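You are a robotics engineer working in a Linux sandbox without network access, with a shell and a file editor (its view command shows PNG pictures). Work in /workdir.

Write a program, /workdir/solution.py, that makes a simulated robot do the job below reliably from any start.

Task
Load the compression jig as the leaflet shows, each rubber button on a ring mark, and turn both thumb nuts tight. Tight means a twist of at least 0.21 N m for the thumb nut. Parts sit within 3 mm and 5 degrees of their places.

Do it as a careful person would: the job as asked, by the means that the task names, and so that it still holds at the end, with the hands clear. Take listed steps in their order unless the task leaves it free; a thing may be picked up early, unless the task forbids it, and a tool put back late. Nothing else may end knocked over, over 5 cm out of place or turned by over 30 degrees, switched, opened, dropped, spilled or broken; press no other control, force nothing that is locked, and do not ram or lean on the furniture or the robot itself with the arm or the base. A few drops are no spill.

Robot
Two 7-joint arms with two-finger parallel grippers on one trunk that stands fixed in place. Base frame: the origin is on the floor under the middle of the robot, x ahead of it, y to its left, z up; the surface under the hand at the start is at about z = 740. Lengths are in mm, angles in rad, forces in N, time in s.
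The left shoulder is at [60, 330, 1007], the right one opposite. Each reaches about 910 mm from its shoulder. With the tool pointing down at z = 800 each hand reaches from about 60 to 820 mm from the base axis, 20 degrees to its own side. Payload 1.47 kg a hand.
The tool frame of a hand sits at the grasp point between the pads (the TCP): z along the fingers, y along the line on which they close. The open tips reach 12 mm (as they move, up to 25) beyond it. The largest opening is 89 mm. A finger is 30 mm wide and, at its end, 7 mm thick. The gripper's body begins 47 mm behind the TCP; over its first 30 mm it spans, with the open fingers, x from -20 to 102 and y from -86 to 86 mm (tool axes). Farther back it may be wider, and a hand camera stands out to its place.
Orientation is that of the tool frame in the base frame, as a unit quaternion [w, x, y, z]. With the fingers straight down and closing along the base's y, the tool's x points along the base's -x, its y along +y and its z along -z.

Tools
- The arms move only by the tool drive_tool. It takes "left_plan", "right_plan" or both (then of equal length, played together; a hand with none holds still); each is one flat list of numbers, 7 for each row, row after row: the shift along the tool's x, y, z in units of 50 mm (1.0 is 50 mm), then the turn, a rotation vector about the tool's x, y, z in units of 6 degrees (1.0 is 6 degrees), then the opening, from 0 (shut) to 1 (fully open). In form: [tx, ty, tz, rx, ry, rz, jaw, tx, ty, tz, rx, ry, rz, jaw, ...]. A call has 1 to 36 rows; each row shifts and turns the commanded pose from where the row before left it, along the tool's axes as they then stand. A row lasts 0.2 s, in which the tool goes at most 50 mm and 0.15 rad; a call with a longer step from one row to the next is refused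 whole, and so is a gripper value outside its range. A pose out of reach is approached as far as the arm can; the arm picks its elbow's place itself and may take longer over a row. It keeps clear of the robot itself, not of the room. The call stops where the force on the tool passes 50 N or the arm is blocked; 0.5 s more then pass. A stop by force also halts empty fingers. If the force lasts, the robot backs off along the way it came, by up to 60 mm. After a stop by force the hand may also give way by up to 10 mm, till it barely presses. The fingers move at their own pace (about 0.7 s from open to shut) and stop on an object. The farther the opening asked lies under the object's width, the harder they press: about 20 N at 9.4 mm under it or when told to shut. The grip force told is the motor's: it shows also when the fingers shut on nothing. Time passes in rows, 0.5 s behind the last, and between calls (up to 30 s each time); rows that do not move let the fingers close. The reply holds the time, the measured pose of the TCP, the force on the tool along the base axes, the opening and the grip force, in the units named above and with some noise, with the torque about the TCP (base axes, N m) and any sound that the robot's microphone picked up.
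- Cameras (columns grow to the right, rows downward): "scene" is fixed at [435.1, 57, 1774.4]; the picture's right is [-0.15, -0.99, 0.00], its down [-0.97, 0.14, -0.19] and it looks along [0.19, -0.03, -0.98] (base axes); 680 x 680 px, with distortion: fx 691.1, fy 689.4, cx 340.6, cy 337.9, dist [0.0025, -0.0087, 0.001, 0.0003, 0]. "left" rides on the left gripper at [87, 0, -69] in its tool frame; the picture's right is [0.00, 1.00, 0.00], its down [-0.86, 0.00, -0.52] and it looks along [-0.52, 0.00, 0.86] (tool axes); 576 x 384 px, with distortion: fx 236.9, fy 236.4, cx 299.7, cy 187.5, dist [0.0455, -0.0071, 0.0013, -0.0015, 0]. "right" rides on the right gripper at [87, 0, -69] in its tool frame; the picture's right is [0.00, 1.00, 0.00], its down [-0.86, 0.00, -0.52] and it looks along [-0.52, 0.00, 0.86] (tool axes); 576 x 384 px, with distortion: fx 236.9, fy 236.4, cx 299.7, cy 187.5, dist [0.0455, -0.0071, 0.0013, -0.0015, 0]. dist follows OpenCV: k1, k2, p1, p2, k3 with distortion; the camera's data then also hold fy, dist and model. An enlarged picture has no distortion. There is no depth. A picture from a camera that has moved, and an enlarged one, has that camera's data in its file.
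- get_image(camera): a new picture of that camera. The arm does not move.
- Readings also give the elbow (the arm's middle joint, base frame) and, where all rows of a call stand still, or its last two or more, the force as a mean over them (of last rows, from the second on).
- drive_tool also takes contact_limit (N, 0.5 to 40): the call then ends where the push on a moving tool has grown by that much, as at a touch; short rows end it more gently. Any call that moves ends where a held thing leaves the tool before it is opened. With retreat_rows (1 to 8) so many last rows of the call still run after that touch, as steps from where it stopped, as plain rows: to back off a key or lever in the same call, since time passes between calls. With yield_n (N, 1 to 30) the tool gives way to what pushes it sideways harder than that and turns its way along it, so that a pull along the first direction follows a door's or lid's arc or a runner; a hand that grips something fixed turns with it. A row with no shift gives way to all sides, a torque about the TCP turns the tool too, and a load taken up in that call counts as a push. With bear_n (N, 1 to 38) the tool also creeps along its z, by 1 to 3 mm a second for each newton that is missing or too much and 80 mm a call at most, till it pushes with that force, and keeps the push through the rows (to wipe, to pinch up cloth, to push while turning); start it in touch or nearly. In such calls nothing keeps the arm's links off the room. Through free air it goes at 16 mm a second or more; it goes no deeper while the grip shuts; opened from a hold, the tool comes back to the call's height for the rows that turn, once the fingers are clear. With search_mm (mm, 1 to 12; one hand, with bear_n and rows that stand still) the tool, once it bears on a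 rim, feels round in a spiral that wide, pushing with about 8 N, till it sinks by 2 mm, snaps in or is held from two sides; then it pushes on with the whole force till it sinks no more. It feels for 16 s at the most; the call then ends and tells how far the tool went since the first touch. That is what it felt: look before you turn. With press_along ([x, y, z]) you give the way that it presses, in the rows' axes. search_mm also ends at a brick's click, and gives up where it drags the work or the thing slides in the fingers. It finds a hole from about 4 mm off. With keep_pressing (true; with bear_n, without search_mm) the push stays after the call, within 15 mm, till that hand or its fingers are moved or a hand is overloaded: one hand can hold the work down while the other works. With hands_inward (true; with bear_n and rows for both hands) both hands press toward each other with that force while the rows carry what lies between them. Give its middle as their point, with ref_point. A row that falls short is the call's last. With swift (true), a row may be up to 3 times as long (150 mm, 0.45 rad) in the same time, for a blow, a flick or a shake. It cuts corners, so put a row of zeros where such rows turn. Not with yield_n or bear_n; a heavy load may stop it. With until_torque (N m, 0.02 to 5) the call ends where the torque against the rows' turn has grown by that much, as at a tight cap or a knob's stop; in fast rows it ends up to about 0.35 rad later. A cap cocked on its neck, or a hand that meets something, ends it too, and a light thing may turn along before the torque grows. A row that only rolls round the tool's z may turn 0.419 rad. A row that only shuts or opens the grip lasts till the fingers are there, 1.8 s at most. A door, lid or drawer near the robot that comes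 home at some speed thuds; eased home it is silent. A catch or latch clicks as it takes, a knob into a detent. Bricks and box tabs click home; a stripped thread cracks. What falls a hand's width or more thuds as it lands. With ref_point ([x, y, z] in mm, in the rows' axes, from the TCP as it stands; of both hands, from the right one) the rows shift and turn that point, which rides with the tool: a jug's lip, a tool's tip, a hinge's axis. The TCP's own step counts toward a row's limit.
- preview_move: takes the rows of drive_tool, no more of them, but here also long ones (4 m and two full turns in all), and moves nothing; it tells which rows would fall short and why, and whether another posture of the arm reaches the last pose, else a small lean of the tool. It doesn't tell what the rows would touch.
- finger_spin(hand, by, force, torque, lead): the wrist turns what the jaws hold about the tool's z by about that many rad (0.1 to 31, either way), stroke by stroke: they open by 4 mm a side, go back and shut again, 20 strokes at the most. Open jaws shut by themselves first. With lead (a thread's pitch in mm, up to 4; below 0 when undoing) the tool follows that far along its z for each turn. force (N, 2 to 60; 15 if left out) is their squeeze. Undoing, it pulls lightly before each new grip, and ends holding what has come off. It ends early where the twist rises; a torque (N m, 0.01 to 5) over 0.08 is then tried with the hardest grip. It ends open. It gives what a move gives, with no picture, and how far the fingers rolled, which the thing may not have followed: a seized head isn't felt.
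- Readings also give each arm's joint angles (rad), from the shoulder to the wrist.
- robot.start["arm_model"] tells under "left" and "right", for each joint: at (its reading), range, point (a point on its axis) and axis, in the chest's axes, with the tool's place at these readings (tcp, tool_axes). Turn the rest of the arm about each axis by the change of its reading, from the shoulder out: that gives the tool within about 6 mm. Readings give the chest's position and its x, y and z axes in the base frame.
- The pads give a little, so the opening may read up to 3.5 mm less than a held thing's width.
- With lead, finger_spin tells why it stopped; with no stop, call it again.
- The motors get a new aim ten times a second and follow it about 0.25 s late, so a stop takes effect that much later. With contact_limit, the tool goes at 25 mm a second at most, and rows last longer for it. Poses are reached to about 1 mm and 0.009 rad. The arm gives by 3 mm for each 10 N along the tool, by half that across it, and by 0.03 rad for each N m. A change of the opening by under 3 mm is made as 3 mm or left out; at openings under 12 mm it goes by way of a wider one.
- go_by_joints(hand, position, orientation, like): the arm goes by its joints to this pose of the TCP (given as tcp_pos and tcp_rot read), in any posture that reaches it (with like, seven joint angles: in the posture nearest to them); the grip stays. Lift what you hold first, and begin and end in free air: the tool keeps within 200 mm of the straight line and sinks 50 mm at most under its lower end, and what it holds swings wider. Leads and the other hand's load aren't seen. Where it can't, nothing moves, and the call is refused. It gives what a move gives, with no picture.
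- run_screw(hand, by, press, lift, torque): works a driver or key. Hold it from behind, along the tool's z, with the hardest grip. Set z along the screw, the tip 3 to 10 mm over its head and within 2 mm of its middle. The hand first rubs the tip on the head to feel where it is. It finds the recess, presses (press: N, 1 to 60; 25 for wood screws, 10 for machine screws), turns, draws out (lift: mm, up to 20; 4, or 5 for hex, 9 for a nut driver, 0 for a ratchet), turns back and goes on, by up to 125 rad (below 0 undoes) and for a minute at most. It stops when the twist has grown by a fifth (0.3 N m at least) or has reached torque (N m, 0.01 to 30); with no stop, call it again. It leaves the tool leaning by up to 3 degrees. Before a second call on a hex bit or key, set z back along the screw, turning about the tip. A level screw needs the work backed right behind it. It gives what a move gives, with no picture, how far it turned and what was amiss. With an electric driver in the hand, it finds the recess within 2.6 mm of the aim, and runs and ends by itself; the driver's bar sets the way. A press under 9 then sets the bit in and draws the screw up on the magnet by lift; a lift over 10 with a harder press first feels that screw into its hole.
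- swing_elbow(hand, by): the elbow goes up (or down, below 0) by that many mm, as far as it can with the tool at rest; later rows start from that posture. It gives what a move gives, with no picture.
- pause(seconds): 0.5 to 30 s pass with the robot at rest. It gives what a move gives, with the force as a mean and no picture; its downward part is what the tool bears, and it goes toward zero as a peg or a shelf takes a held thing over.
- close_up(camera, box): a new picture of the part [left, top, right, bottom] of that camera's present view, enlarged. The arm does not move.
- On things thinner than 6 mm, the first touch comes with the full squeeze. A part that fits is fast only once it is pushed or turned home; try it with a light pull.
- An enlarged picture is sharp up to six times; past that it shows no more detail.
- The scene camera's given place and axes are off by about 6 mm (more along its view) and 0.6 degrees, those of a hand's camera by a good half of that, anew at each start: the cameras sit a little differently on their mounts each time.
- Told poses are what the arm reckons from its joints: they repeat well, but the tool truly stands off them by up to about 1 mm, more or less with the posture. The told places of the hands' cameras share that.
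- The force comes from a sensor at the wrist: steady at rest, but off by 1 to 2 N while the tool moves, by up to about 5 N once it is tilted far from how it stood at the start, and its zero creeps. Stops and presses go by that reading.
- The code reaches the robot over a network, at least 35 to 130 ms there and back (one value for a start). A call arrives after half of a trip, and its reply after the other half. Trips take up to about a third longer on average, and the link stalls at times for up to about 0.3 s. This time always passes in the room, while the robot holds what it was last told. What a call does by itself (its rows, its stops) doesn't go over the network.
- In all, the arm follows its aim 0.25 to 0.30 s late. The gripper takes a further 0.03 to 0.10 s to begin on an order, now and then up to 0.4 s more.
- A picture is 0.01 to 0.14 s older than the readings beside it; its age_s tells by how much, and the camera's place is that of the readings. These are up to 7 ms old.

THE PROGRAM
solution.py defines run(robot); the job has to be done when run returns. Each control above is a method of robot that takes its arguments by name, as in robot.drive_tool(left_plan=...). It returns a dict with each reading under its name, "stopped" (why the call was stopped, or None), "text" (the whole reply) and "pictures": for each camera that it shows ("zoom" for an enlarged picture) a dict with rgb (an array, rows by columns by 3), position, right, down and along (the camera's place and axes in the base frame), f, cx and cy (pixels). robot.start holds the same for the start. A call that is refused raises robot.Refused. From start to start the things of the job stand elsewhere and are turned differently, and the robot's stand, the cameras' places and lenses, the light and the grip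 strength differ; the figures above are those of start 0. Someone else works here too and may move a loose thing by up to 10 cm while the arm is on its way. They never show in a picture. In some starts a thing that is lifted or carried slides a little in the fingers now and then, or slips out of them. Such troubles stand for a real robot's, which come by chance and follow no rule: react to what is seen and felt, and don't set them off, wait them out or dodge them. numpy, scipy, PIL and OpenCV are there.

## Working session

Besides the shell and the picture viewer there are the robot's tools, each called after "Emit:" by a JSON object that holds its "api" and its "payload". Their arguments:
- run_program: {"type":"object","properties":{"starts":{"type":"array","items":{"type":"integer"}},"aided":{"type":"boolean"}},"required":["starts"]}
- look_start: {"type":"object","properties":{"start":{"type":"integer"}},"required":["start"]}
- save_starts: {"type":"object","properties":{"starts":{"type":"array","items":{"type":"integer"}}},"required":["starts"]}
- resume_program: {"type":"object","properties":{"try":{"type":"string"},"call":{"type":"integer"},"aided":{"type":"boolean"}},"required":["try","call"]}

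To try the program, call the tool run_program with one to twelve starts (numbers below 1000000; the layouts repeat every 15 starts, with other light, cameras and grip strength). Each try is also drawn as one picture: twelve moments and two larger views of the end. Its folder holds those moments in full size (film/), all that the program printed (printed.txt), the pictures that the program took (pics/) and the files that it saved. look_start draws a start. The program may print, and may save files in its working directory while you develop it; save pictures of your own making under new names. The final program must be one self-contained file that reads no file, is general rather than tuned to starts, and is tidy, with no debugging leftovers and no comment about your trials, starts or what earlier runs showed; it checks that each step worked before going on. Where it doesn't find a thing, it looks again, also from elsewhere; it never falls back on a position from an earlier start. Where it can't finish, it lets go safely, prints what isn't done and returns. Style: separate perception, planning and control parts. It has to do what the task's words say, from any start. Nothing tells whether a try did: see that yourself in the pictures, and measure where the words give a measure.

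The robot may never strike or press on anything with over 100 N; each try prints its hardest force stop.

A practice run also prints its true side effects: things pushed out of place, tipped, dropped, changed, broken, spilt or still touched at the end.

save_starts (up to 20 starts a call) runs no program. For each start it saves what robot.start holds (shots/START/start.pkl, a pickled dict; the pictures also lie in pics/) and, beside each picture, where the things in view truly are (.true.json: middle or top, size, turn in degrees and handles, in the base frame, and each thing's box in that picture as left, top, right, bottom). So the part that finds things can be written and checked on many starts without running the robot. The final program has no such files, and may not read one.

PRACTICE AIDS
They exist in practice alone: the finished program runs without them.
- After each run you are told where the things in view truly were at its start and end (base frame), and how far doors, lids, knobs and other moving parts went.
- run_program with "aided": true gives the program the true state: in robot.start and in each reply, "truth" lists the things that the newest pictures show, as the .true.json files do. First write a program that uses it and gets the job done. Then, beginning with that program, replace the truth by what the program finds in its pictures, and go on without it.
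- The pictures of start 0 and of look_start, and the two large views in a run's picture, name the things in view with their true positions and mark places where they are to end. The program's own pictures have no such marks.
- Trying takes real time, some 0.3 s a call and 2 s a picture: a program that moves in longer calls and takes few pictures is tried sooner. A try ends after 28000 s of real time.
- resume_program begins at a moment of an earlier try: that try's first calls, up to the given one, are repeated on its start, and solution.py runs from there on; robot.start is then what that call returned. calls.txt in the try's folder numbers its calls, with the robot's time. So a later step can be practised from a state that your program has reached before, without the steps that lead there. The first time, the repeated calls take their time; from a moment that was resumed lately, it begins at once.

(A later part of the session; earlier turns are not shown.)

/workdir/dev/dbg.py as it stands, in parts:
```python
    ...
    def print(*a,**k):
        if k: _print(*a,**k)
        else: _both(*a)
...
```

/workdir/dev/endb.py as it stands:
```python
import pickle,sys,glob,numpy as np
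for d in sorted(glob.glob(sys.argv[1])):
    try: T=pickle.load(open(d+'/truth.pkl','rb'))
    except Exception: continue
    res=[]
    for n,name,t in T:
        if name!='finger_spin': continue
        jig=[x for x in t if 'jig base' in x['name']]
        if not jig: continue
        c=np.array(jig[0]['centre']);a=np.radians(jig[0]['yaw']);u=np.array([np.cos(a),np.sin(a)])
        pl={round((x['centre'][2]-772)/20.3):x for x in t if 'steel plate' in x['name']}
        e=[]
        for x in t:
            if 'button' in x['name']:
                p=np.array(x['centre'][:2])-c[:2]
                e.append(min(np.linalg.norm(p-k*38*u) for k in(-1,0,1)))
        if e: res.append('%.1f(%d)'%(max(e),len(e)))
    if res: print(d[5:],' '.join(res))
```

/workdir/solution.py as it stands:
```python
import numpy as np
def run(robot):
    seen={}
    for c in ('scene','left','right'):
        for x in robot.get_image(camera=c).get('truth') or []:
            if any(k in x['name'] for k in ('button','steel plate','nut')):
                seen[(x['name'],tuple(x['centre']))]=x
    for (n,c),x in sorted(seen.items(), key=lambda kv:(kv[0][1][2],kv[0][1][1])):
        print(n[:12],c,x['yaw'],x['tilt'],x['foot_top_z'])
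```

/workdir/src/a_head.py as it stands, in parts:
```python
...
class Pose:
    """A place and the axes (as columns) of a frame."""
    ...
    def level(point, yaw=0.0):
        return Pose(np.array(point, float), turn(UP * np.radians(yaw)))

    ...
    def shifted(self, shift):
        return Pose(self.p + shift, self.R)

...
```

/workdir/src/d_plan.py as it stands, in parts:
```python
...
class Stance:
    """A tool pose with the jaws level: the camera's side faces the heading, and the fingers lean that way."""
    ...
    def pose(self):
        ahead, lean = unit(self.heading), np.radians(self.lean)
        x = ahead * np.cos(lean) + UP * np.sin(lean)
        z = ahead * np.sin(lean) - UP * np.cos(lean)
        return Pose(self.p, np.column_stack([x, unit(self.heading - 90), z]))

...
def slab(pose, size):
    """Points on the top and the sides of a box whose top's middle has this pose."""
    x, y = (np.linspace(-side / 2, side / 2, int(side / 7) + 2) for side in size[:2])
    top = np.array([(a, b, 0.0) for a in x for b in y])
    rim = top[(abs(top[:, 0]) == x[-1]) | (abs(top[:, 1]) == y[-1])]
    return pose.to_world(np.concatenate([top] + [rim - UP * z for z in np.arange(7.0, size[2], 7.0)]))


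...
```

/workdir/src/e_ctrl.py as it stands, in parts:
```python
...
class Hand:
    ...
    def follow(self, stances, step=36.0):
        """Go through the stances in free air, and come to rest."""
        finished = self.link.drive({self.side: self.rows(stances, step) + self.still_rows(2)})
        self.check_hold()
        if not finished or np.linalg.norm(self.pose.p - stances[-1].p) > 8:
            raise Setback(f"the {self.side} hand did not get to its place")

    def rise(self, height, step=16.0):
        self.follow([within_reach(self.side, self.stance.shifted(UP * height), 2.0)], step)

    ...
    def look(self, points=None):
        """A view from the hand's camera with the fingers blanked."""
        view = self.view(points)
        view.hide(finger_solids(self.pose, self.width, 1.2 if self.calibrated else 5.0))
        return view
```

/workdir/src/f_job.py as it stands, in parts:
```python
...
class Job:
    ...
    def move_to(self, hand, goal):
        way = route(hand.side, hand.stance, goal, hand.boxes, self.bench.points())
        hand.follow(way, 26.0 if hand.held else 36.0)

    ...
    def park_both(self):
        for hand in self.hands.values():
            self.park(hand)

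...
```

```bash
cd /workdir; sed -n 330,640p src/d_plan.py
```

```text
        hand = np.linspace(place + UP * 40, place + UP * 265, 8) - eye
        return (np.linalg.norm(np.cross(sights[:, None], hand), axis=-1).min(1) < 70).sum() // 20

    place = min((np.array([x, sign * y, 930.0]) for x, y in ((330, 430), (280, 520), (220, 560))), key=hidden)
    return Stance(place, outward(side, place) - sign * 80, 0.0)


def route(side, start, goal, boxes, points):
    """Stances from start to goal, as low as the things under way allow."""
    count = int(max(apart(start.p, goal.p) / 14, abs(goal.heading - start.heading) / 4,
                    abs(goal.lean - start.lean) / 4)) + 2
    way = [start.toward(goal, share) for share in np.linspace(0, 1, count)]

    def raised(stance, z):
        return within_reach(side, replace(stance, p=at_height(stance.p, z)))

    heights = np.full(count, max(min(start.p[2], goal.p[2]), TABLE + 55))
    for k, stance in enumerate(way):
        while heights[k] < TABLE + 260 and clearance(raised(stance, heights[k]), boxes, points) < 14:
            heights[k] += 8
    heights = ndimage.maximum_filter1d(heights, 5, mode="nearest")
    heights[0], heights[-1] = max(heights[0], start.p[2]), max(heights[-1], goal.p[2])
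    heights = (heights - 14.0 * abs(np.arange(count)[:, None] - np.arange(count))).max(1)
    heights = np.minimum(np.maximum.accumulate(heights), np.maximum.accumulate(heights[::-1])[::-1])
    return [raised(stance, z) for stance, z in zip(way, heights)] + [goal]


@dataclass(frozen=True)
class Grip:
    heading: float
    draw: float
    room: float                         # between the hand and other things
    merit: float


@dataclass(frozen=True, eq=False)
class Move:
    """One hand takes a thing and puts it at a goal; the lean stays, so the thing stays level."""
    side: str
    lean: float
    thing: Thing
    goal: Thing
    take: Grip
    put: Grip

    @property
    def room(self):
        return min(self.take.room, self.put.room)

    @property
    def merit(self):
        return 2 * min(self.take.merit, self.put.merit) + self.take.merit + self.put.merit - 0.004 * self.lean ** 2


def open_for(kind, draw=0.0):
    return min(width_of(kind) + 2 * (JAW_PLAY + draw), WIDE_OPEN)


def best_grip(side, lean, draw, thing, points, rise, mishaps):
    """The best heading for a hand that comes down on a thing from rise above it; None if it can't reach."""
    boxes = hand_boxes(open_for(thing.kind, draw))
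    ahead = outward(side, thing.p)
    if abs(thing.p[1] - SHOULDERS[side][1]) > CROSS_REACH:
        return None
    best = None
    for heading in thing.pose.yaw + np.arange(-360, 361, 180 if thing.kind == "plate" else 10):
        if abs(heading - ahead) > WRIST_TURN:
            continue
        stance = grasp_stance(thing, heading, lean, draw)
        sweep = [stance.shifted(UP * z) for z in np.linspace(0, rise, int(rise / 28) + 2)]
        margin = min(reach_margin(side, sweep[0]), reach_margin(side, sweep[-1]))
        if margin < (1.0 if thing.kind == "nut" and thing.floor > TABLE + 40 else LEAST_MARGIN):
            continue
        failed = sum(apart(place, thing.p) < 12 and abs(heading - tried) < 25 for place, tried in mishaps)
        merit = 0.06 * min(margin, 22) - 0.008 * abs(heading - ahead) - 3.0 * failed - 0.08 * draw
        if best is None or merit + AMPLE_ROOM > best.merit:
            room = min(clearance(stance, boxes, points) for stance in sweep)
            if best is None or merit + min(room, AMPLE_ROOM) > best.merit:
                best = Grip(float(heading), draw, room, merit + min(room, AMPLE_ROOM))
    return best


def plan_move(bench, thing, goals, sides=tuple(SHOULDERS), leans=LEANS):
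    """The best way to bring a thing to one of the goals, or None."""
    points = bench.points(without=thing)

    def gripper_of(target):
        around = near(points[points[:, 2] > target.floor + 1], target.p, 170)
        over_jig = outside_slab(bench.jig, BASE_SIZE, target.p) == 0
        rise = bench.stud_end(0)[2] + 6 - target.floor if over_jig else 26.0
        return lambda side, lean, draw=0.0: best_grip(side, lean, draw, target, around, rise, bench.mishaps)

    taker, putters = gripper_of(thing), [gripper_of(goal) for goal in goals]
    moves = []
    for side in sides:
        for lean in leans:
            takes = (taker(side, lean, draw) for draw in (PLATE_DRAWS if thing.kind == "plate" else (0.0,)))
            take = next(filter(None, takes), None)
            puts = [putter(side, lean) for putter in putters] if take else []
            moves += [Move(side, lean, thing, goal, take, put) for goal, put in zip(goals, puts) if put]
    return max(moves, key=lambda move: move.merit, default=None)


def plan_filling(bench, slot):
    """A move that brings a part straight to a slot, or None."""
    seat = bench.seat(slot)
    parts = bench.lying(slot.kind)
    if slot.kind in LAYERS:             # the slots that are hardest to reach come first, so they get the choice
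        parts.sort(key=lambda thing: (thing.floor < TABLE + 5, -apart(thing.p, SHOULDERS["right"])))
    else:
        parts.sort(key=lambda thing: apart(thing.p, seat.p))
    moves = []
    for thing in parts:
        if slot.kind == "nut":
            move = plan_move(bench, thing, [seat], [slot.side], [0.0])
        else:
            move = plan_move(bench, thing, [seat])
        if move and move.room > FAIR_ROOM:
            return move
        moves += [move] if move and move.room > LEAST_ROOM else []
    return max(moves, key=lambda move: move.room, default=None)


def free_spots(bench, thing, side, lane=(), count=2):
    """Open places near a thing where it can stand, out of the jig's lane and in a hand's upright reach."""
    survey = bench.survey
    ground = survey.grid.points(TABLE)
    bare = survey.bare | bench.beside([other for other in bench.loose + [thing] if other.kind in SHAPES], 10.0)
    open_ground = ndimage.distance_transform_edt(np.pad(bare, 1))[1:-1, 1:-1] * survey.grid.step
    spots, room = ground[::8, ::8].reshape(-1, 3), open_ground[::8, ::8].ravel() - 4
    for other in bench.loose:
        room = np.minimum(room, outside_thing(other, spots)) if other is not thing else room
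    for pose in (bench.jig, *lane):
        room = np.minimum(room, outside_slab(pose, BASE_SIZE, spots) - 8)
    span = np.linalg.norm((spots - SHOULDERS[side])[:, :2], axis=1)
    way = np.linalg.norm((spots - thing.p)[:, :2], axis=1)
    fit = (room > 26) & (span < 690) & (span > 430) & (way > 25)
    chosen = []
    for spot in spots[fit][np.argsort(0.06 * way[fit] - np.minimum(room[fit], 44))]:
        if len(chosen) < count and all(apart(spot, other.p) > 50 for other in chosen):
            chosen.append(Thing(thing.kind, Pose(spot + UP * height_of(thing.kind))))
    return chosen


def plan_aside(bench, things, lane=(), side=None):
    """A move that sets one of the things down on open ground, or None."""
    moves = []
    for thing in things:
        user = side or ("left" if thing.kind == "nut" or thing.p[1] > 0 else "right")
        move = plan_move(bench, thing, free_spots(bench, thing, user, lane))
        if move and move.room > FAIR_ROOM:
            return move
        moves += [move] if move and move.room > LEAST_ROOM else []
    return max(moves, key=lambda move: move.room, default=None)


def plan_easing(bench, slot):
    """A move that sets a part for the slot in a handier place, or else takes its neighbour away; or None."""
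    parts = bench.lying(slot.kind)
    others = [thing for thing in bench.loose if thing.kind not in (slot.kind, "plate")]

    def distance(thing):
        return min(outside_thing(part, thing.p) for part in parts)

    neighbours = sorted((thing for thing in others if distance(thing) < 45), key=distance)
    side = "right" if slot.kind in LAYERS else slot.side
    return slot.kind != "plate" and plan_aside(bench, parts, side=side) or plan_aside(bench, neighbours)


def pad_stance(point, heading, lean, across, back):
    """The stance that has a point on the pads, so far toward the camera's side and so far back from their tips."""
    axes = Stance(point, heading, lean).pose.R
    return Stance(point - axes @ [across, 0.0, tip_length(width_of("nut")) - back], heading, lean)


def top_of(part):
    """The height of the highest point of a round part, however it lies, or of a plate on its edge."""
    if part.kind == "plate":
        return TABLE + PLATE_SIZE[1]
    return part.pose.to_world(np.concatenate(rims_of(part.kind)))[:, 2].max()


def plan_topple(bench, thing, part):
    """A hand and its stroke, with shut jaws, to tip a part from its edge onto open ground; a nut toward its collar."""
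    middle, survey = at_height(part.middle, top_of(part) - 7), bench.survey
    points, boxes = near(bench.points(without=thing), middle, 220), hand_boxes(0.0)
    strokes = []
    for about in (0, 180):
        way = bearing(-part.pose.R[:, 2]) + about
        ground = survey.grid.read(survey.bare, middle + np.arange(35.0, 60.0)[:, None] * unit(way))
        if ground.mean() < 0.6 or len(near(points, middle + 20 * unit(way), 19)):
            continue
        for side, aside, lean in product(SHOULDERS, (-90, 90), (0.0, 8.0, 16.0, 24.0)):
            swing = wrap(way + aside - outward(side, middle))
            start, end = (pad_stance(middle + distance * unit(way), outward(side, middle) + swing, lean, -0.4 * lean, 0)
                          for distance in (-25.0, 8.0))
            stroke = [start.shifted(UP * 30), start, start.toward(end, 0.5), end, end.shifted(UP * 30)]
            if can_reach(side, stroke) and min(clearance(stance, boxes, points) for stance in stroke) > LEAST_ROOM:
                strokes.append((100 * (part.kind == "nut" and not about) - 5 * lean - 0.5 * abs(swing), side, stroke))
    return max(strokes, key=lambda entry: entry[0], default=(None,) * 3)[1:]


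def plan_pluck(bench, thing, part):
    """A hand, its stance to take a part however it lies (if need be off its middle), and one to put it in the open."""
    points, boxes = bench.points(without=thing), hand_boxes(PLUCK_OPENING)

    def stances(side, place, floor, lean, across, height):
        around = near(points[points[:, 2] > floor + 1], place, 170)
        point = at_height(place, floor + height + (FINGER_WIDTH / 2 + across) * np.sin(np.radians(lean)))
        for swing in range(-110, 111, 10):
            stance = pad_stance(point, outward(side, place) + swing, lean, across, 0)
            sweep = [stance.shifted(UP * z) for z in (0, 30, 60)]
            if can_reach(side, sweep):
                yield min(clearance(stance, boxes, around) for stance in sweep) - 0.004 * abs(swing), stance

    takes, top, axis = [], top_of(part), part.pose.R[:, 2]
    for side, lean, across, height in product(SHOULDERS, (0, 12, 24), (-10, -5, 0, 5, 10), (1.6, 10, 18)):
        hold = top - thing.floor - height - (FINGER_WIDTH / 2 + across) * np.sin(np.radians(lean))
        for room, stance in stances(side, part.middle, thing.floor, lean, across, height) if hold > 3 else ():
            askew = abs(axis @ stance.pose.R[:, 1])
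            merit = min(room, 4) + 0.3 * min(hold, 14) - 0.12 * abs(across) - 0.03 * lean - askew * (9 - 8 * askew)
            takes += [(merit, side, stance, across)] * (room > 0.5)
    for _, side, take, across in sorted(takes, key=lambda entry: -entry[0])[:3]:
        puts = [entry for spot in free_spots(bench, thing, side)
                for entry in stances(side, spot.p, TABLE, take.lean, across, 1.6) if entry[0] > LEAST_ROOM]
        if puts:
            return side, take, max(puts, key=lambda entry: entry[0])[1]
    return None, None, None


def quarter_turns(nut, heading):
    """Two sweeps, each from a grip to a release, that together turn over a nut that lies collar up."""
    first, last = FLIP_LEANS
    heights = (KNURL / 2, SHAPES["nut"].radius, height_of("nut") - KNURL / 2)   # of the knurl's middle
    sweeps = []
    for start, end in zip(heights, heights[1:]):
        across = (start - 1.5 - 4.4 * np.cos(np.radians(first))) / np.sin(np.radians(first)) - FINGER_WIDTH / 2
        steps = [(start, first)] + [(27.0, lean) for lean in np.linspace(first, last, 8)] + [(end, last)]
        sweeps.append([pad_stance(at_height(nut.p, nut.floor + z), heading, lean, across, 4.4) for z, lean in steps])
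    return sweeps


def plan_flip(bench, nut, side):
    """An open place where a hand has the room to turn over a nut, and the heading for it."""
    boxes, points, flips = hand_boxes(open_for("nut")), bench.points(), []
    for rank, spot in enumerate(free_spots(bench, nut, side, count=8)):
        for aside in range(-60, 61, 20):
            sweep = quarter_turns(spot, outward(side, spot.p) + aside)[0]
            if can_reach(side, sweep, 20.0):
                room = min(clearance(stance, boxes, points) for stance in sweep)
                flips += [(min(room, 15) - 0.5 * rank - 0.02 * abs(aside), spot, sweep[0].heading)] * (room > 3)
    return max(flips, key=lambda entry: entry[0], default=(None,) * 3)[1:]


def plan_handover(side, held, lean):
    """Where a hand offers a blank plate on end, where the other takes it by the marked side, and how it then holds it.

    The plate will be level again once the taker is back at this lean.
    """
    level = carrying(held, MEETING, -90.0 if side == "left" else 90.0)
    offer = replace(level, lean=90 + (level.lean + lean) / 2)
    plate = Thing("plate", Pose.level(MEETING))
    taken = gripped(plate, grasp_stance(plate, 0.0, lean).shifted(OFF_CENTRE * unit(0)))
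    marked = offer.pose @ held.pose @ Pose(-UP * PLATE_SIZE[2], np.diag([1.0, -1.0, -1.0]))
    return offer, Stance((marked @ taken.pose.inverse()).p, -offer.heading, offer.lean), taken


def drawn_back(stance):
    """The way out of a handover: straight back, then farther away and upright."""
    back = stance.shifted(-50 * stance.pose.R[:, 2])
    away = -unit(stance.heading)
    return [back, back.shifted(60 * away), replace(back, lean=0.0).shifted(150 * away)]


def nut_margin(jig):
    """How well each hand reaches upright over its stud with a nut."""
    rise = STUD_LENGTH + height_of("nut") + 16
    return min(reach_margin(side, Stance(jig.along(slot.along, rise), 0.0, 0.0)) for side, slot in NUT_SLOTS.items())


def plan_drag(bench):
    """The shortest shift of the jig that brings both studs into upright reach."""
    plates = np.concatenate([thing_points(plate) for plate in bench.lying("plate")] + [bench.foreign])
    for distance in np.arange(0.0, 200.0):
        shifts = [distance * unit(way) for way in range(150, 211, 3)]
        shifts = [shift for shift in shifts if nut_margin(bench.jig.shifted(shift)) >= NUT_MARGIN]
        if shifts:
            return max(shifts, key=lambda shift: nut_margin(bench.jig.shifted(shift))
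                       + min(outside_slab(bench.jig.shifted(shift), BASE_SIZE, plates).min(initial=12), 12))
    return np.zeros(3)


def lane_of(jig, shift):
    return [jig.shifted(share * shift) for share in np.linspace(0, 1, 5)]


def in_lane(bench, lane):
    return [thing for thing in bench.loose if thing.kind != "plate"
            and min(outside_slab(pose, BASE_SIZE, thing.p) for pose in lane[1:]) < SHAPES[thing.kind].radius + 9]


def stud_stance(bench, side):
    """Where a hand holds its stud, low down, to draw the jig along."""
    heading = outward(side, bench.jig.p) + (-10.0 if side == "left" else 10.0)
    axes = Stance(np.zeros(3), heading, 22.0).pose.R
    tip = bench.jig.along(NUT_SLOTS[side].along, max(38.0, bench.level * LAYER_HEIGHT + 17)) + 4 * axes[:, 0]
    return Stance(tip - tip_length(2 * STUD_RADIUS) * axes[:, 2], heading, 22.0)
```

```bash
cd /workdir; cat > dev/probe.py <<'E'

def run(robot):
    class R:
        def __init__(s,r):
            s.r=r;P={k:r.get_image(camera=k)['pictures'][k] for k in('left','right','scene')}
            s.start=dict(r.pause(seconds=0.5));s.start['pictures']=P
        def __getattr__(s,k): return getattr(s.r,k)
    job=Job(R(robot))
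    for h in job.hands.values():
        h.opening=h.width
        if h.pose.p[2]<880: h.rise(50)
    job.bench.jig=Pose.level([720,-1,756.],90)
    job.park_both()
    h=job.hands['left'];h.opening=WIDE_OPEN
    job.move_to(h,Stance(np.array([540.,60,900]),-15.,0.))
    h.follow([Stance(np.array([560.,45,850]),-15.,80.)])
    h.look(slab(job.bench.jig.shifted(UP*60),(200,60,60)))
    seen={}
    for c in ('left',):
        for x in robot.get_image(camera=c).get('truth') or []:
            if any(k in x['name'] for k in ('button','steel plate','nut')):
                seen[(x['name'],tuple(x['centre']))]=x
    for (n,c),x in sorted(seen.items(), key=lambda kv:(kv[0][1][2],kv[0][1][1])):
        print(n[:12],c,x['yaw'],x['tilt'],x['foot_top_z'])
E
cat src/*.py dev/probe.py > solution.py; python -m py_compile solution.py
```

```text
(no output)
```

Emit:
{"api": "resume_program", "payload": {"try": "044_start6012", "call": 466, "aided": true}}

```text
start 6012: the program ran to its end; ended at 1146 s after 10 calls; force stops 0; side effects: none; picture: runs/047_start6012/film.png
truly, at the start (base frame, mm): jig base middle [758.0, -15.0, 785.0], turned -90.0 degrees; rubber button middle [561.0, -192.0, 746.0], turned -72.0 degrees; rubber button middle [816.0, -226.0, 746.0], turned -61.0 degrees; rubber button middle [628.0, -179.0, 746.0], turned -104.0 degrees; spacer ring middle [520.0, 2.0, 745.0], turned -93.0 degrees; spacer ring middle [601.0, 67.0, 745.0], turned -70.0 degrees; steel plate middle [609.0, 210.0, 758.0], turned -89.0 degrees; rubber button middle [635.0, -230.0, 746.0], turned -73.0 degrees; rubber button middle [718.0, -296.0, 746.0], turned -100.0 degrees; rubber button middle [751.0, -149.0, 746.0], turned -96.0 degrees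; spacer ring middle [550.0, 51.0, 745.0], turned -66.0 degrees; spacer ring middle [624.0, 5.0, 745.0], turned -95.0 degrees; steel plate middle [689.0, 211.0, 758.0], turned -89.0 degrees; rubber button middle [604.0, -292.0, 746.0], turned -57.0 degrees; rubber button middle [687.0, -166.0, 746.0], turned -80.0 degrees; rubber button middle [746.0, -227.0, 746.0], turned -115.0 degrees
truly, at the end (base frame, mm): jig base middle [720.0, -1.0, 785.0], turned -90.0 degrees; rubber button middle [721.0, 37.0, 762.0], turned -12.0 degrees; rubber button middle [719.0, -1.0, 762.0], turned -1.0 degrees; rubber button middle [720.0, -40.0, 762.0], turned -134.0 degrees; spacer ring middle [720.0, 71.0, 801.0], turned -81.0 degrees; spacer ring middle [719.0, 71.0, 781.0], turned -58.0 degrees; steel plate middle [720.0, -1.0, 813.0], turned -90.0 degrees; rubber button middle [720.0, 37.0, 782.0], turned 3.0 degrees; rubber button middle [721.0, -2.0, 782.0], turned -30.0 degrees; rubber button middle [722.0, -46.0, 783.0], turned -16.0 degrees; spacer ring middle [720.0, -72.0, 802.0], turned -95.0 degrees; spacer ring middle [720.0, -72.0, 781.0], turned -103.0 degrees; steel plate middle [721.0, -1.0, 772.0], turned -90.0 degrees; rubber button middle [719.0, 37.0, 803.0], turned 22.0 degrees; rubber button middle [719.0, 8.0, 803.0], turned -22.0 degrees; rubber button middle [712.0, -20.0, 803.0], turned -58.0 degrees
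rubber butto (720.0, -40.0, 762.0) -134.0 0 [756.0, 768.0]
rubber butto (719.0, -1.0, 762.0) -1.0 0 [756.0, 768.0]
rubber butto (721.0, 37.0, 762.0) -12.0 0 [756.0, 768.0]
steel plate (721.0, -1.0, 772.0) -90.0 0 [768.0, 776.0]
rubber butto (721.0, -2.0, 782.0) -30.0 0 [776.0, 789.0]
rubber butto (720.0, 37.0, 782.0) 3.0 0 [776.0, 789.0]
rubber butto (722.0, -46.0, 783.0) -16.0 0 [776.0, 789.0]
rubber butto (712.0, -20.0, 803.0) -58.0 0 [797.0, 809.0]
rubber butto (719.0, 8.0, 803.0) -22.0 0 [796.0, 809.0]
rubber butto (719.0, 37.0, 803.0) 22.0 1 [796.0, 809.0]
steel plate (720.0, -1.0, 813.0) -90.0 1 [808.0, 818.0]
```

Emit:
{"api": "resume_program", "payload": {"try": "044_start6012", "call": 459, "aided": true}}

```text
start 6012: the program ran to its end; ended at 1106 s after 10 calls; force stops 0; side effects: none; picture: runs/048_start6012/film.png
truly, at the start (base frame, mm): jig base middle [758.0, -15.0, 785.0], turned -90.0 degrees; rubber button middle [561.0, -192.0, 746.0], turned -72.0 degrees; rubber button middle [816.0, -226.0, 746.0], turned -61.0 degrees; rubber button middle [628.0, -179.0, 746.0], turned -104.0 degrees; spacer ring middle [520.0, 2.0, 745.0], turned -93.0 degrees; spacer ring middle [601.0, 67.0, 745.0], turned -70.0 degrees; steel plate middle [609.0, 210.0, 758.0], turned -89.0 degrees; rubber button middle [635.0, -230.0, 746.0], turned -73.0 degrees; rubber button middle [718.0, -296.0, 746.0], turned -100.0 degrees; rubber button middle [751.0, -149.0, 746.0], turned -96.0 degrees; spacer ring middle [550.0, 51.0, 745.0], turned -66.0 degrees; spacer ring middle [624.0, 5.0, 745.0], turned -95.0 degrees; steel plate middle [689.0, 211.0, 758.0], turned -89.0 degrees; rubber button middle [604.0, -292.0, 746.0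], turned -57.0 degrees; rubber button middle [687.0, -166.0, 746.0], turned -80.0 degrees; rubber button middle [746.0, -227.0, 746.0], turned -115.0 degrees
truly, at the end (base frame, mm): jig base middle [720.0, -1.0, 785.0], turned -90.0 degrees; rubber button middle [721.0, 37.0, 762.0], turned -12.0 degrees; rubber button middle [720.0, -1.0, 762.0], turned -1.0 degrees; rubber button middle [721.0, -38.0, 762.0], turned -134.0 degrees; spacer ring middle [720.0, 71.0, 801.0], turned -73.0 degrees; spacer ring middle [720.0, 72.0, 781.0], turned -57.0 degrees; steel plate middle [721.0, -1.0, 813.0], turned -90.0 degrees; rubber button middle [720.0, 36.0, 782.0], turned 3.0 degrees; rubber button middle [721.0, -2.0, 782.0], turned -30.0 degrees; rubber button middle [722.0, -40.0, 782.0], turned -17.0 degrees; spacer ring middle [720.0, -73.0, 801.0], turned -87.0 degrees; spacer ring middle [720.0, -73.0, 781.0], turned -105.0 degrees; steel plate middle [721.0, -1.0, 772.0], turned -90.0 degrees; rubber button middle [719.0, 36.0, 803.0], turned 22.0 degrees; rubber button middle [720.0, -1.0, 803.0], turned -20.0 degrees; rubber button middle [722.0, -40.0, 803.0], turned -55.0 degrees
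rubber butto (721.0, -38.0, 762.0) -134.0 0 [756.0, 768.0]
rubber butto (720.0, -1.0, 762.0) -1.0 0 [756.0, 768.0]
rubber butto (721.0, 37.0, 762.0) -12.0 0 [756.0, 768.0]
steel plate (721.0, -1.0, 772.0) -90.0 0 [768.0, 776.0]
rubber butto (722.0, -40.0, 782.0) -17.0 0 [776.0, 789.0]
rubber butto (721.0, -2.0, 782.0) -30.0 0 [776.0, 789.0]
rubber butto (720.0, 36.0, 782.0) 3.0 0 [776.0, 789.0]
rubber butto (722.0, -40.0, 803.0) -55.0 0 [797.0, 809.0]
rubber butto (720.0, -1.0, 803.0) -20.0 0 [797.0, 809.0]
rubber butto (719.0, 36.0, 803.0) 22.0 0 [797.0, 809.0]
steel plate (721.0, -1.0, 813.0) -90.0 0 [809.0, 817.0]
```

```bash
cd /workdir; ls runs/047_start6012/pics; python dev/endb.py 'runs/0[0-4]*'
```

```text
527_left.json
527_left.png
528_right.json
528_right.png
529_scene.json
529_scene.png
535_zoom.json
535_zoom.png
536_left.json
536_left.png
020_start4006 1.0(9) 1.0(9) 1.0(9) 1.0(9) 1.0(9) 1.0(9) 1.0(9) 1.0(9) 1.0(9) 1.4(9) 1.4(9)
020_start4009 2.2(9) 2.2(9) 2.2(9) 2.2(9) 2.2(9) 2.2(9) 2.2(9) 2.2(9) 2.8(9) 2.8(9)
020_start4015 1.4(9) 1.4(9) 1.4(9) 1.4(9) 1.4(9) 1.4(9) 2.2(9) 2.2(9) 2.2(9)
020_start4018 1.4(9) 1.4(9) 2.0(9) 2.0(9) 2.0(9) 2.0(9) 2.0(9) 1.4(9) 1.4(9) 1.4(9)
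022_start4005 2.0(9) 2.0(9)
022_start4021 2.0(9) 2.0(9) 2.0(9) 2.0(9) 2.0(9) 2.0(9) 2.0(9) 2.0(9) 2.0(9) 2.0(9) 2.0(9)
022_start4027 1.4(9) 1.4(9) 1.4(9) 1.4(9) 1.4(9) 1.4(9) 1.4(9) 1.4(9) 1.4(9) 2.2(9) 2.2(9) 2.2(9)
022_start4028 1.4(9) 1.4(9) 1.4(9) 1.4(9) 1.4(9) 1.4(9) 1.4(9) 1.4(9) 2.0(9) 2.0(9) 2.0(9)
022_start4029 1.0(9) 1.0(9) 1.0(9)
022_start4032 1.4(9) 1.4(9) 1.4(9) 1.4(9) 1.4(9) 1.4(9) 1.4(9) 1.4(9) 1.4(9) 1.4(9) 1.4(9)
025_start4005 1.7(9) 1.7(9) 1.7(9) 1.7(9) 1.7(9) 1.7(9) 1.7(9) 1.7(9) 1.7(9) 1.6(9) 1.6(9)
025_start4022 1.4(9) 1.4(9) 2.0(9) 2.0(9) 1.4(9) 1.4(9) 1.4(9) 2.2(9) 1.4(9) 1.4(9) 1.4(9)
025_start4023 1.7(9) 1.7(9) 1.0(9) 1.0(9) 1.0(9) 1.0(9) 1.0(9) 1.0(9) 1.4(9) 1.4(9) 1.4(9) 1.4(9) 1.4(9) 1.4(9) 1.4(9) 1.4(9)
025_start4024 1.4(9) 1.4(9)
025_start4029 1.4(9) 1.4(9) 1.4(9) 1.4(9) 1.4(9) 1.4(9) 2.2(9) 5.1(9) 10.0(9) 13.0(9)
025_start4031 2.0(9) 2.0(9) 2.6(9) 2.6(9) 2.6(9) 2.6(9) 2.6(9) 2.6(9) 2.6(9) 2.6(9) 2.6(9) 2.6(9) 2.6(9)
028_start4029 1.4(9) 1.4(9) 1.4(9) 1.4(9) 1.4(9) 1.4(9) 1.4(9) 1.4(9) 1.4(9)
035_start4040 1.0(3) 1.0(3) 1.0(2) 1.0(2) 1.0(2) 1.0(2) 1.0(2) 1.0(2) 1.0(2) 1.0(2) 1.4(2) 1.4(2) 1.4(2)
035_start4041 1.0(3) 1.0(3) 1.0(3) 1.0(3) 1.0(3) 1.0(3) 1.0(3) 1.0(3) 1.0(3) 1.0(3) 1.0(3) 0.0(3) 1.0(3) 1.4(3) 1.4(3)
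035_start4042 2.0(3) 2.0(3) 1.4(3) 1.4(3) 1.4(3) 1.4(3) 1.4(3) 1.4(3) 1.4(3) 1.4(3) 1.4(3) 1.4(3) 1.0(3) 1.0(3) 1.4(3) 1.4(3)
036_start4043 2.2(3) 2.2(3) 2.2(3) 2.2(3) 2.2(3) 2.2(3) 2.2(3) 2.2(3) 2.2(3) 2.2(3) 2.2(3) 2.2(3) 2.2(3) 2.2(3) 2.2(3) 2.2(3)
038_start4043 2.2(3) 2.2(3) 2.2(3) 2.2(3) 2.2(3) 2.2(3) 2.2(3) 2.2(3) 2.2(3) 2.2(3) 2.2(3) 2.2(3) 2.2(3) 2.8(3) 2.8(3)
040_start4045 2.0(3) 2.2(3) 2.0(3) 2.0(3) 2.0(3) 2.0(3) 2.0(3) 2.0(3) 2.0(3) 2.0(3) 1.0(3) 1.0(3) 1.0(3) 1.0(3) 1.4(3)
```

```bash
cd /workdir; for r in 042_start5100 042_start5103 025_start4029 028_start4029; do echo == $r; grep -E "finge|locate_round_part nut" runs/$r/log.txt | tail -32 | sed -E "s/j4,7.*\{'hand/{'hand/; s/'hand': '[a-z]*', //; s/'lead': 1.5, //" | sed -E 's/ +/ /g' | cut -c1-260; done
```

```text
== 042_start5100
 #369 finge l t726 n0 [718.4 69.6 853. ] F [-0.4, -0.3, 0.4] T [0.04, -0.05, 0.0] w 44.0 0.0 {'by': 17.0, 'torque': 0.3} {'fingers rolled': '17.0', 'strokes': '7'}
 = locate_round_part nut [717.19 69.76 837.79] [ 0.1 0.79 -1.65] [0. 0. 0.] q0.79
 #374 finge l t782 n0 [719. 69.3 847.6] F [-0.4, -0.5, 0.4] T [0.09, -0.05, 0.0] w 42.8 0.1 {'by': 12.511451825645011, 'torque': 0.3} {'fingers rolled': '12.514', 'strokes': '6'}
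 = locate_round_part nut [717.15 69.81 835. ] [0.15 0.83 0.2 ] [0. 0. 0.] q0.81
 #393 finge r t872 n0 [718.6 -75. 850.8] F [-0.4, 0.5, 0.1] T [-0.06, -0.06, -0.01] w 44.4 0.0 {'by': 17.0, 'torque': 0.3} {'fingers rolled': '17.0', 'strokes': '7'}
 = locate_round_part nut [717.4 -74.69 836.74] [-0.42 1.2 -1.51] [0. 0. 0.] q0.86
 #398 finge r t908 n0 [718.8 -74.3 846.2] F [-0.2, 0.2, -0.2] T [-0.02, -0.03, -0.02] w 43.6 0.1 {'by': 8.105716013176595, 'torque': 0.3} {'fingers rolled': '8.098', 'strokes': '4'}
 = locate_round_part nut [717.27 -74.72 834.78] [-0.44 1.33 -0.02] [0. 0. 0.] q0.86
 = locate_round_part nut [717.01 69.96 835.38] [0.23 1.88 0.38] [0. 0. 0.] q0.79
 #407 finge l t944 n0 [718.3 70.2 845.9] F [-0.6, -0.8, 0.4] T [0.13, -0.09, -0.01] w 43.6 0.1 {'by': 3.9601719086101124, 'torque': 0.3} {'fingers rolled': '3.962', 'strokes': '3'}
 = locate_round_part nut [717.42 -74.83 834.85] [-0.55 1.17 0.06] [0. 0. 0.] q0.86
 #414 finge r t974 n0 [718.8 -74.7 845.8] F [0.0, 0.1, -0.2] T [0.0, 0.0, -0.02] w 44.0 0.0 {'by': 3.203976400643233, 'torque': 0.3} {'fingers rolled': '3.211', 'strokes': '3'}
 = locate_round_part nut [717.31 69.6 834.11] [-0.13 1.58 -0.32] [0. 0. 0.] q0.82
 #421 finge l t994 n0 [719. 70.3 845.8] F [-0.6, -0.5, 0.3] T [0.07, -0.1, 0.0] w 44.4 0.0 {'by': 1.6102058852542824, 'torque': 0.3} {'fingers rolled': '1.606', 'strokes': '2'}
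 = locate_round_part nut [717.71 -74.87 834.02] [-0.59 0.89 -0.06] [0. 0. 0.] q0.88
 #428 finge r t1016 n0 [719.6 -72.7 845. ] F [-0.1, 0.1, -0.4] T [0.0, -0.01, -0.03] w 42.8 0.1 {'by': 2.696099112067435, 'torque': 0.3} {'fingers rolled': '2.688', 'strokes': '2'}
 = locate_round_part nut [717.42 69.87 834. ] [0.14 1.47 0.27] [0. 0. 0.] q0.82
 #435 finge l t1049 n0 [718.4 69.8 845. ] F [-0.6, -0.6, 0.1] T [0.1, -0.1, -0.01] w 44.0 0.1 {'by': 4.065346627113553, 'torque': 0.3} {'fingers rolled': '4.067', 'strokes': '3'}
 = locate_round_part nut [717.41 -74.74 833.21] [-0.46 1.19 -0.17] [0. 0. 0.] q0.84
 #442 finge r t1070 n0 [719. -73.4 844.3] F [-0.7, 0.2, -0.4] T [-0.01, -0.1, -0.02] w 44.4 0.0 {'by': 2.2215234390886724, 'torque': 0.3} {'fingers rolled': '2.217', 'strokes': '2'}
 = locate_round_part nut [717.25 70. 832.68] [ 0.27 1.63 -0.35] [0. 0. 0.] q0.83
 #449 finge l t1092 n0 [719. 70.6 844.3] F [-0.4, -0.7, 0.2] T [0.12, -0.07, 0.0] w 44.8 0.0 {'by': 1.4660765716752366, 'torque': 0.3} {'fingers rolled': '1.466', 'strokes': '2'}
 = locate_round_part nut [717.62 -74.8 832.69] [-0.52 0.97 0.01] [0. 0. 0.] q0.83
 #456 finge r t1122 n0 [718.5 -74.9 843.6] F [0.0, 0.1, -0.5] T [0.0, -0.01, -0.03] w 43.6 0.0 {'by': 2.990258500274521, 'torque': 0.3} {'fingers rolled': '2.985', 'strokes': '3'}
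 = locate_round_part nut [716.98 70.02 832.53] [0.3 1.91 0.2 ] [0. 0. 0.] q0.85
 #463 finge l t1161 n0 [718.6 69.5 843.8] F [-0.3, -0.5, 0.0] T [0.09, -0.06, 0.0] w 44.4 0.1 {'by': 3.768421228296511, 'torque': 0.3} {'stopped': 'it turns too hard, or the strokes slip, at about 0.28 N m', 'fingers rolled': '3.072', 'strokes': '4'}
 = locate_round_part nut [717.53 -74.78 832.16] [-0.51 1.07 0.18] [0. 0. 0.] q0.86
 #470 finge r t1191 n0 [718.8 -74.7 843.3] F [-0.1, -0.4, 0.2] T [0.09, -0.02, -0.03] w 44.8 0.1 {'by': 2.97326497192617, 'torque': 0.3} {'stopped': 'the twist at the wrist rose to the torque asked for', 'fingers rolled': '2.217', 'strokes': '3'}
 = locate_round_part nut [717.36 69.83 831.75] [ 0.1 1.52 -0.04] [0. 0. 0.] q0.83
 #477 finge l t1216 n0 [717.3 69.9 843. ] F [-0.4, -0.7, 0.5] T [0.11, -0.06, 0.01] w 42.8 0.0 {'by': 2.000000790156498, 'torque': 0.3} {'stopped': 'the twist at the wrist rose to the torque asked for', 'fingers rolled': '0.0', 'strokes': '2'}
== 042_start5103
 #371 finge l t737 n0 [719.6 71.9 850.4] F [0.0, -0.2, 0.0] T [0.02, -0.01, -0.03] w 44.8 0.1 {'by': 17.0, 'torque': 0.3} {'fingers rolled': '17.0', 'strokes': '7'}
 = locate_round_part nut [718.41 72.03 838.1 ] [ 0.16 1.34 -1.34] [0. 0. 0.] q0.79
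 #376 finge l t794 n0 [719.7 71.5 846.9] F [-0.1, -0.2, 0.0] T [0.01, -0.03, -0.03] w 44.4 0.0 {'by': 13.818743389933152, 'torque': 0.3} {'fingers rolled': '13.823', 'strokes': '6'}
 = locate_round_part nut [718.25 72.01 835.01] [0.15 1.49 0.22] [0. 0. 0.] q0.81
 #395 finge r t888 n0 [719.1 -72. 848.3] F [0.1, 0.1, -0.3] T [-0.04, 0.02, -0.02] w 44.8 0.0 {'by': 17.0, 'torque': 0.3} {'fingers rolled': '17.0', 'strokes': '7'}
 = locate_round_part nut [717.96 -72.53 836.32] [-0.52 1.32 -1.72] [0. 0. 0.] q0.81
 #400 finge r t923 n0 [719.2 -72. 847.3] F [0.7, 0.3, 0.0] T [-0.06, 0.11, -0.02] w 44.8 0.1 {'by': 6.364523777265273, 'torque': 0.3} {'fingers rolled': '6.37', 'strokes': '4'}
 = locate_round_part nut [717.88 -72.62 834.76] [-0.61 1.4 -0.04] [0. 0. 0.] q0.84
 = locate_round_part nut [718.28 72.07 835.03] [0.08 1.43 0.02] [0. 0. 0.] q0.80
 #409 finge l t946 n0 [720.5 73. 846.9] F [0.3, 0.2, 0.4] T [-0.05, 0.04, -0.03] w 44.4 0.1 {'by': 2.605879246439721, 'torque': 0.3} {'fingers rolled': '2.601', 'strokes': '2'}
 = locate_round_part nut [718.05 -72.58 834.88] [-0.57 1.23 0.12] [0. 0. 0.] q0.83
 #416 finge r t976 n0 [719.1 -72.2 845.7] F [0.2, -0.2, 0.4] T [0.02, 0.04, -0.03] w 44.4 0.1 {'by': 3.4138835468463538, 'torque': 0.3} {'fingers rolled': '3.421', 'strokes': '3'}
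 = locate_round_part nut [718.38 72.15 834.28] [ 0.16 1.34 -0.13] [0. 0. 0.] q0.82
 #423 finge l t997 n0 [721.5 73.3 846.7] F [0.2, 0.2, 0.7] T [-0.06, 0.0, -0.03] w 43.6 0.0 {'by': 2.389033239201717, 'torque': 0.3} {'fingers rolled': '2.391', 'strokes': '2'}
 = locate_round_part nut [717.79 -72.37 834.21] [-0.36 1.5 0.15] [0. 0. 0.] q0.85
 #430 finge r t1028 n0 [719.1 -72.3 845.6] F [-0.4, 0.2, -0.3] T [-0.05, -0.05, -0.01] w 43.6 0.1 {'by': 3.567607615435168, 'torque': 0.3} {'fingers rolled': '3.56', 'strokes': '3'}
 = locate_round_part nut [718.21 72.32 833.87] [0.33 1.5 0.15] [0. 0. 0.] q0.84
 #437 finge l t1060 n0 [720. 71.5 845.2] F [0.3, 0.2, 0.6] T [-0.05, 0.02, -0.02] w 44.4 0.1 {'by': 3.5737833757200272, 'torque': 0.3} {'fingers rolled': '3.578', 'strokes': '3'}
 = locate_round_part nut [717.83 -72.52 833.21] [-0.51 1.45 -0.16] [0. 0. 0.] q0.87
 #444 finge r t1082 n0 [718.7 -70.9 844.9] F [0.5, -0.2, -0.3] T [0.01, 0.09, -0.01] w 44.4 0.0 {'by': 2.283199911389409, 'torque': 0.3} {'fingers rolled': '2.286', 'strokes': '2'}
 = locate_round_part nut [718.47 72.08 832.86] [ 0.09 1.24 -0.15] [0. 0. 0.] q0.83
 #451 finge l t1104 n0 [720.5 73.3 844.3] F [0.4, 0.3, 0.5] T [-0.06, 0.03, -0.03] w 44.8 0.2 {'by': 2.2978960652715554, 'torque': 0.3} {'fingers rolled': '2.304', 'strokes': '2'}
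 = locate_round_part nut [718.14 -72.51 832.69] [-0.5 1.14 0.03] [0. 0. 0.] q0.84
 #458 finge r t1134 n0 [719.8 -72.6 843.8] F [-0.4, 0.1, -0.4] T [-0.02, -0.04, -0.01] w 44.4 0.1 {'by': 3.046487767221548, 'torque': 0.3} {'fingers rolled': '3.054', 'strokes': '3'}
 = locate_round_part nut [718.43 72.34 832.38] [0.35 1.29 0.07] [0. 0. 0.] q0.82
 #465 finge l t1172 n0 [719.4 71.8 843.4] F [0.0, 0.3, 0.5] T [-0.06, -0.01, -0.02] w 43.6 0.0 {'by': 3.2316608386410284, 'torque': 0.3} {'stopped': 'the twist at the wrist rose to the torque asked for', 'fingers rolled': '2.967', 'strokes': '4'}
 = locate_round_part nut [718.09 -72.8 832.04] [-0.79 1.19 0.08] [0. 0. 0.] q0.85
 #472 finge r t1204 n0 [719.2 -71.6 843.4] F [-0.3, 0.3, -0.1] T [-0.05, -0.04, -0.01] w 44.8 0.0 {'by': 3.0078878413046226, 'torque': 0.3} {'stopped': 'the twist at the wrist rose to the torque asked for', 'fingers rolled': '2.548', 'strokes': '3'}
 = locate_round_part nut [718.37 72.08 831.41] [ 0.09 1.34 -0.26] [0. 0. 0.] q0.82
 #479 finge l t1230 n0 [718.1 72.4 843.5] F [0.0, 0.3, 0.6] T [-0.06, -0.03, -0.02] w 43.6 0.0 {'by': 1.4660765716752366, 'torque': 0.3} {'stopped': 'the twist at the wrist rose to the torque asked for', 'fingers rolled': '0.017', 'strokes': '2'}
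== 025_start4029
 = locate_round_part nut [ 594.55 -124.66 757. ] [-0.25 -0.26 0. ] [0. 0. 0.] q0.92
 #362 finge l t726 n0 [719.9 68.5 852. ] F [0.3, 0.0, -0.3] T [-0.01, 0.06, -0.01] w 45.4 0.0 {'by': 17.0, 'torque': 0.3} {'fingers rolled': '17.0', 'strokes': '7'}
 = locate_round_part nut [719.32 69.44 837.84] [ 0.63 0.86 -1.6 ] [0. 0. 0.] q0.74
 #367 finge l t783 n0 [720. 68.9 846.6] F [0.2, 0.1, -0.5] T [-0.01, 0.05, -0.01] w 44.6 0.1 {'by': 12.721220083093973, 'torque': 0.3} {'fingers rolled': '12.723', 'strokes': '6'}
 = locate_round_part nut [719.4 69.41 834.99] [0.59 0.78 0.19] [0. 0. 0.] q0.76
 = locate_round_part nut [ 639.14 -117.54 757. ] [-0.66 -0.34 0. ] [0. 0. 0.] q0.91
 #385 finge r t875 n0 [718.6 -73.8 848.7] F [0.7, 0.4, -0.3] T [-0.05, 0.12, 0.0] w 44.6 0.0 {'by': 17.0, 'torque': 0.3} {'fingers rolled': '17.0', 'strokes': '7'}
 = locate_round_part nut [718.33 -74.47 837.51] [-0.08 0.2 -0.32] [0. 0. 0.] q0.87
 #390 finge r t922 n0 [719.5 -74.3 846.4] F [0.3, 0.0, -0.2] T [-0.01, 0.07, -0.01] w 44.3 0.1 {'by': 11.366778638251196, 'torque': 0.3} {'fingers rolled': '11.362', 'strokes': '5'}
 = locate_round_part nut [718.31 -74.85 835.11] [-0.46 0.23 0.31] [0. 0. 0.] q0.86
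 = locate_round_part nut [718.21 -74.57 835.06] [-0.18 0.32 -0.06] [0. 0. 0.] q0.86
 #397 finge r t959 n0 [720. -73.8 844.3] F [0.4, 0.2, -0.3] T [-0.03, 0.09, -0.01] w 43.6 0.0 {'by': 6.283185307179586, 'torque': 0.3} {'fingers rolled': '6.283', 'strokes': '4'}
 = locate_round_part nut [719.2 69.15 834.92] [-0.5 -2.99 -0.07] [0. 0. 0.] q0.74
 #404 finge l t1000 n0 [720.1 68.6 845.5] F [0.1, -0.4, -0.6] T [0.06, 0.03, 0.01] w 43.9 0.1 {'by': 6.283185307179586, 'torque': 0.3} {'fingers rolled': '6.283', 'strokes': '4'}
 = locate_round_part nut [718.11 -74.67 833.56] [-0.27 0.43 0. ] [0. 0. 0.] q0.86
 #411 finge r t1039 n0 [719.4 -74.1 843.9] F [0.4, 0.3, -0.1] T [-0.05, 0.08, -0.01] w 43.6 0.0 {'by': 6.283185307179586, 'torque': 0.3} {'stopped': 'the twist at the wrist rose to the torque asked for', 'fingers rolled': '4.171', 'strokes': '4'}
 = locate_round_part nut [719.35 69.24 833.83] [-0.41 -3.14 0.4 ] [0. 0. 0.] q0.75
 #418 finge l t1068 n0 [720.2 68.3 845.6] F [0.4, -0.3, -0.3] T [0.04, 0.07, 0.02] w 43.6 0.1 {'by': 6.283185307179586, 'torque': 0.3} {'stopped': 'the twist at the wrist rose to the torque asked for', 'fingers rolled': '1.1', 'strokes': '3'}
 = locate_round_part nut [717.84 -74.72 832.56] [-0.32 0.7 -0.01] [0. 0. 0.] q0.87
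 #425 finge r t1093 n0 [717.7 -74.1 844.3] F [0.7, 0.0, -0.1] T [-0.01, 0.13, -0.01] w 44.6 0.1 {'by': 6.283185307179586, 'torque': 0.3} {'stopped': 'the twist at the wrist rose to the torque asked for', 'fingers rolled': '0.367', 'strokes': '2'}
 = locate_round_part nut [719.33 69.1 833.21] [-0.55 -3.12 -0.35] [0. 0. 0.] q0.76
 #432 finge l t1118 n0 [718.9 69.5 845.2] F [0.5, -0.1, -0.4] T [0.02, 0.1, 0.02] w 43.6 0.0 {'by': 6.283185307179586, 'torque': 0.3} {'stopped': 'the twist at the wrist rose to the torque asked for', 'fingers rolled': '0.017', 'strokes': '2'}
== 028_start4029
 = locate_round_part nut [719.28 69.06 834.99] [-2.1 0.09 -0.01] [0. 0. 0.] q0.76
 = locate_round_part nut [718.2 -74.76 834.91] [-1.89 3.43 -0.09] [0. 0. 0.] q0.86
 = locate_round_part nut [719.07 69. 835.13] [-2.15 0.3 0.14] [0. 0. 0.] q0.77
 #15 finge l t963 n0 [721.1 69.3 846.5] F [0.2, -0.1, -0.5] T [0.02, 0.04, 0.01] w 43.9 0.0 {'by': 2.357944696410602, 'torque': 0.3} {'fingers rolled': '2.356', 'strokes': '2'}
 = locate_round_part nut [718.16 -74.7 834.79] [-1.82 3.47 -0.13] [0. 0. 0.] q0.86
 #23 finge r t984 n0 [719.9 -72.9 846.8] F [0.5, 0.5, 0.0] T [-0.07, 0.1, -0.01] w 43.9 0.1 {'by': 2.3945673680098736, 'torque': 0.3} {'fingers rolled': '2.391', 'strokes': '2'}
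 = locate_round_part nut [719.24 68.86 834.75] [-2.3 0.14 0.19] [0. 0. 0.] q0.78
 #31 finge l t1016 n0 [719.9 69. 846.3] F [0.3, -0.2, -0.6] T [0.03, 0.05, 0.01] w 44.6 0.0 {'by': 3.7149428309345187, 'torque': 0.3} {'fingers rolled': '3.718', 'strokes': '3'}
 = locate_round_part nut [718.1 -74.91 834.11] [-2.04 3.54 -0.11] [0. 0. 0.] q0.81
 #39 finge r t1036 n0 [719.6 -73.7 845.3] F [0.4, 0.2, 0.0] T [-0.03, 0.08, 0.0] w 44.3 0.1 {'by': 2.4757395896917953, 'torque': 0.3} {'fingers rolled': '2.478', 'strokes': '2'}
 = locate_round_part nut [719.4 69.2 833.82] [-1.96 -0.03 -0.04] [0. 0. 0.] q0.77
 #47 finge l t1059 n0 [721.3 69.5 846.1] F [0.5, -0.2, -0.6] T [0.04, 0.08, 0.02] w 44.6 0.1 {'by': 2.7644716202254966, 'torque': 0.3} {'fingers rolled': '2.758', 'strokes': '2'}
 = locate_round_part nut [718.05 -74.7 833.65] [-1.82 3.58 0.14] [0. 0. 0.] q0.83
 #55 finge r t1091 n0 [719.4 -74.1 844.7] F [0.4, 0.1, -0.1] T [-0.03, 0.09, 0.0] w 44.6 0.1 {'by': 3.492438119385929, 'torque': 0.3} {'fingers rolled': '3.491', 'strokes': '3'}
 = locate_round_part nut [719.61 69.71 832.91] [-1.46 -0.25 -0.25] [0. 0. 0.] q0.79
 #63 finge l t1112 n0 [720.9 70. 844.5] F [0.5, -0.3, -0.4] T [0.04, 0.1, 0.02] w 43.6 0.0 {'by': 1.8811276869442513, 'torque': 0.3} {'fingers rolled': '1.885', 'strokes': '2'}
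 = locate_round_part nut [718.3 -74.72 832.91] [-1.84 3.33 0.1 ] [0. 0. 0.] q0.86
 #71 finge r t1141 n0 [719.3 -74.2 844.2] F [0.1, -0.1, -0.4] T [0.01, 0.04, 0.0] w 44.3 0.0 {'by': 3.3412935378456647, 'torque': 0.3} {'stopped': 'the twist at the wrist rose to the torque asked for', 'fingers rolled': '2.217', 'strokes': '3'}
 = locate_round_part nut [719.3 68.89 832.76] [-2.27 0.07 0.3 ] [0. 0. 0.] q0.79
 #79 finge l t1173 n0 [720.5 69.2 844.1] F [0.4, -0.4, -0.4] T [0.06, 0.08, 0.01] w 43.6 0.2 {'by': 3.0440904200441583, 'torque': 0.3} {'stopped': 'the twist at the wrist rose to the torque asked for', 'fingers rolled': '2.81', 'strokes': '3'}
```

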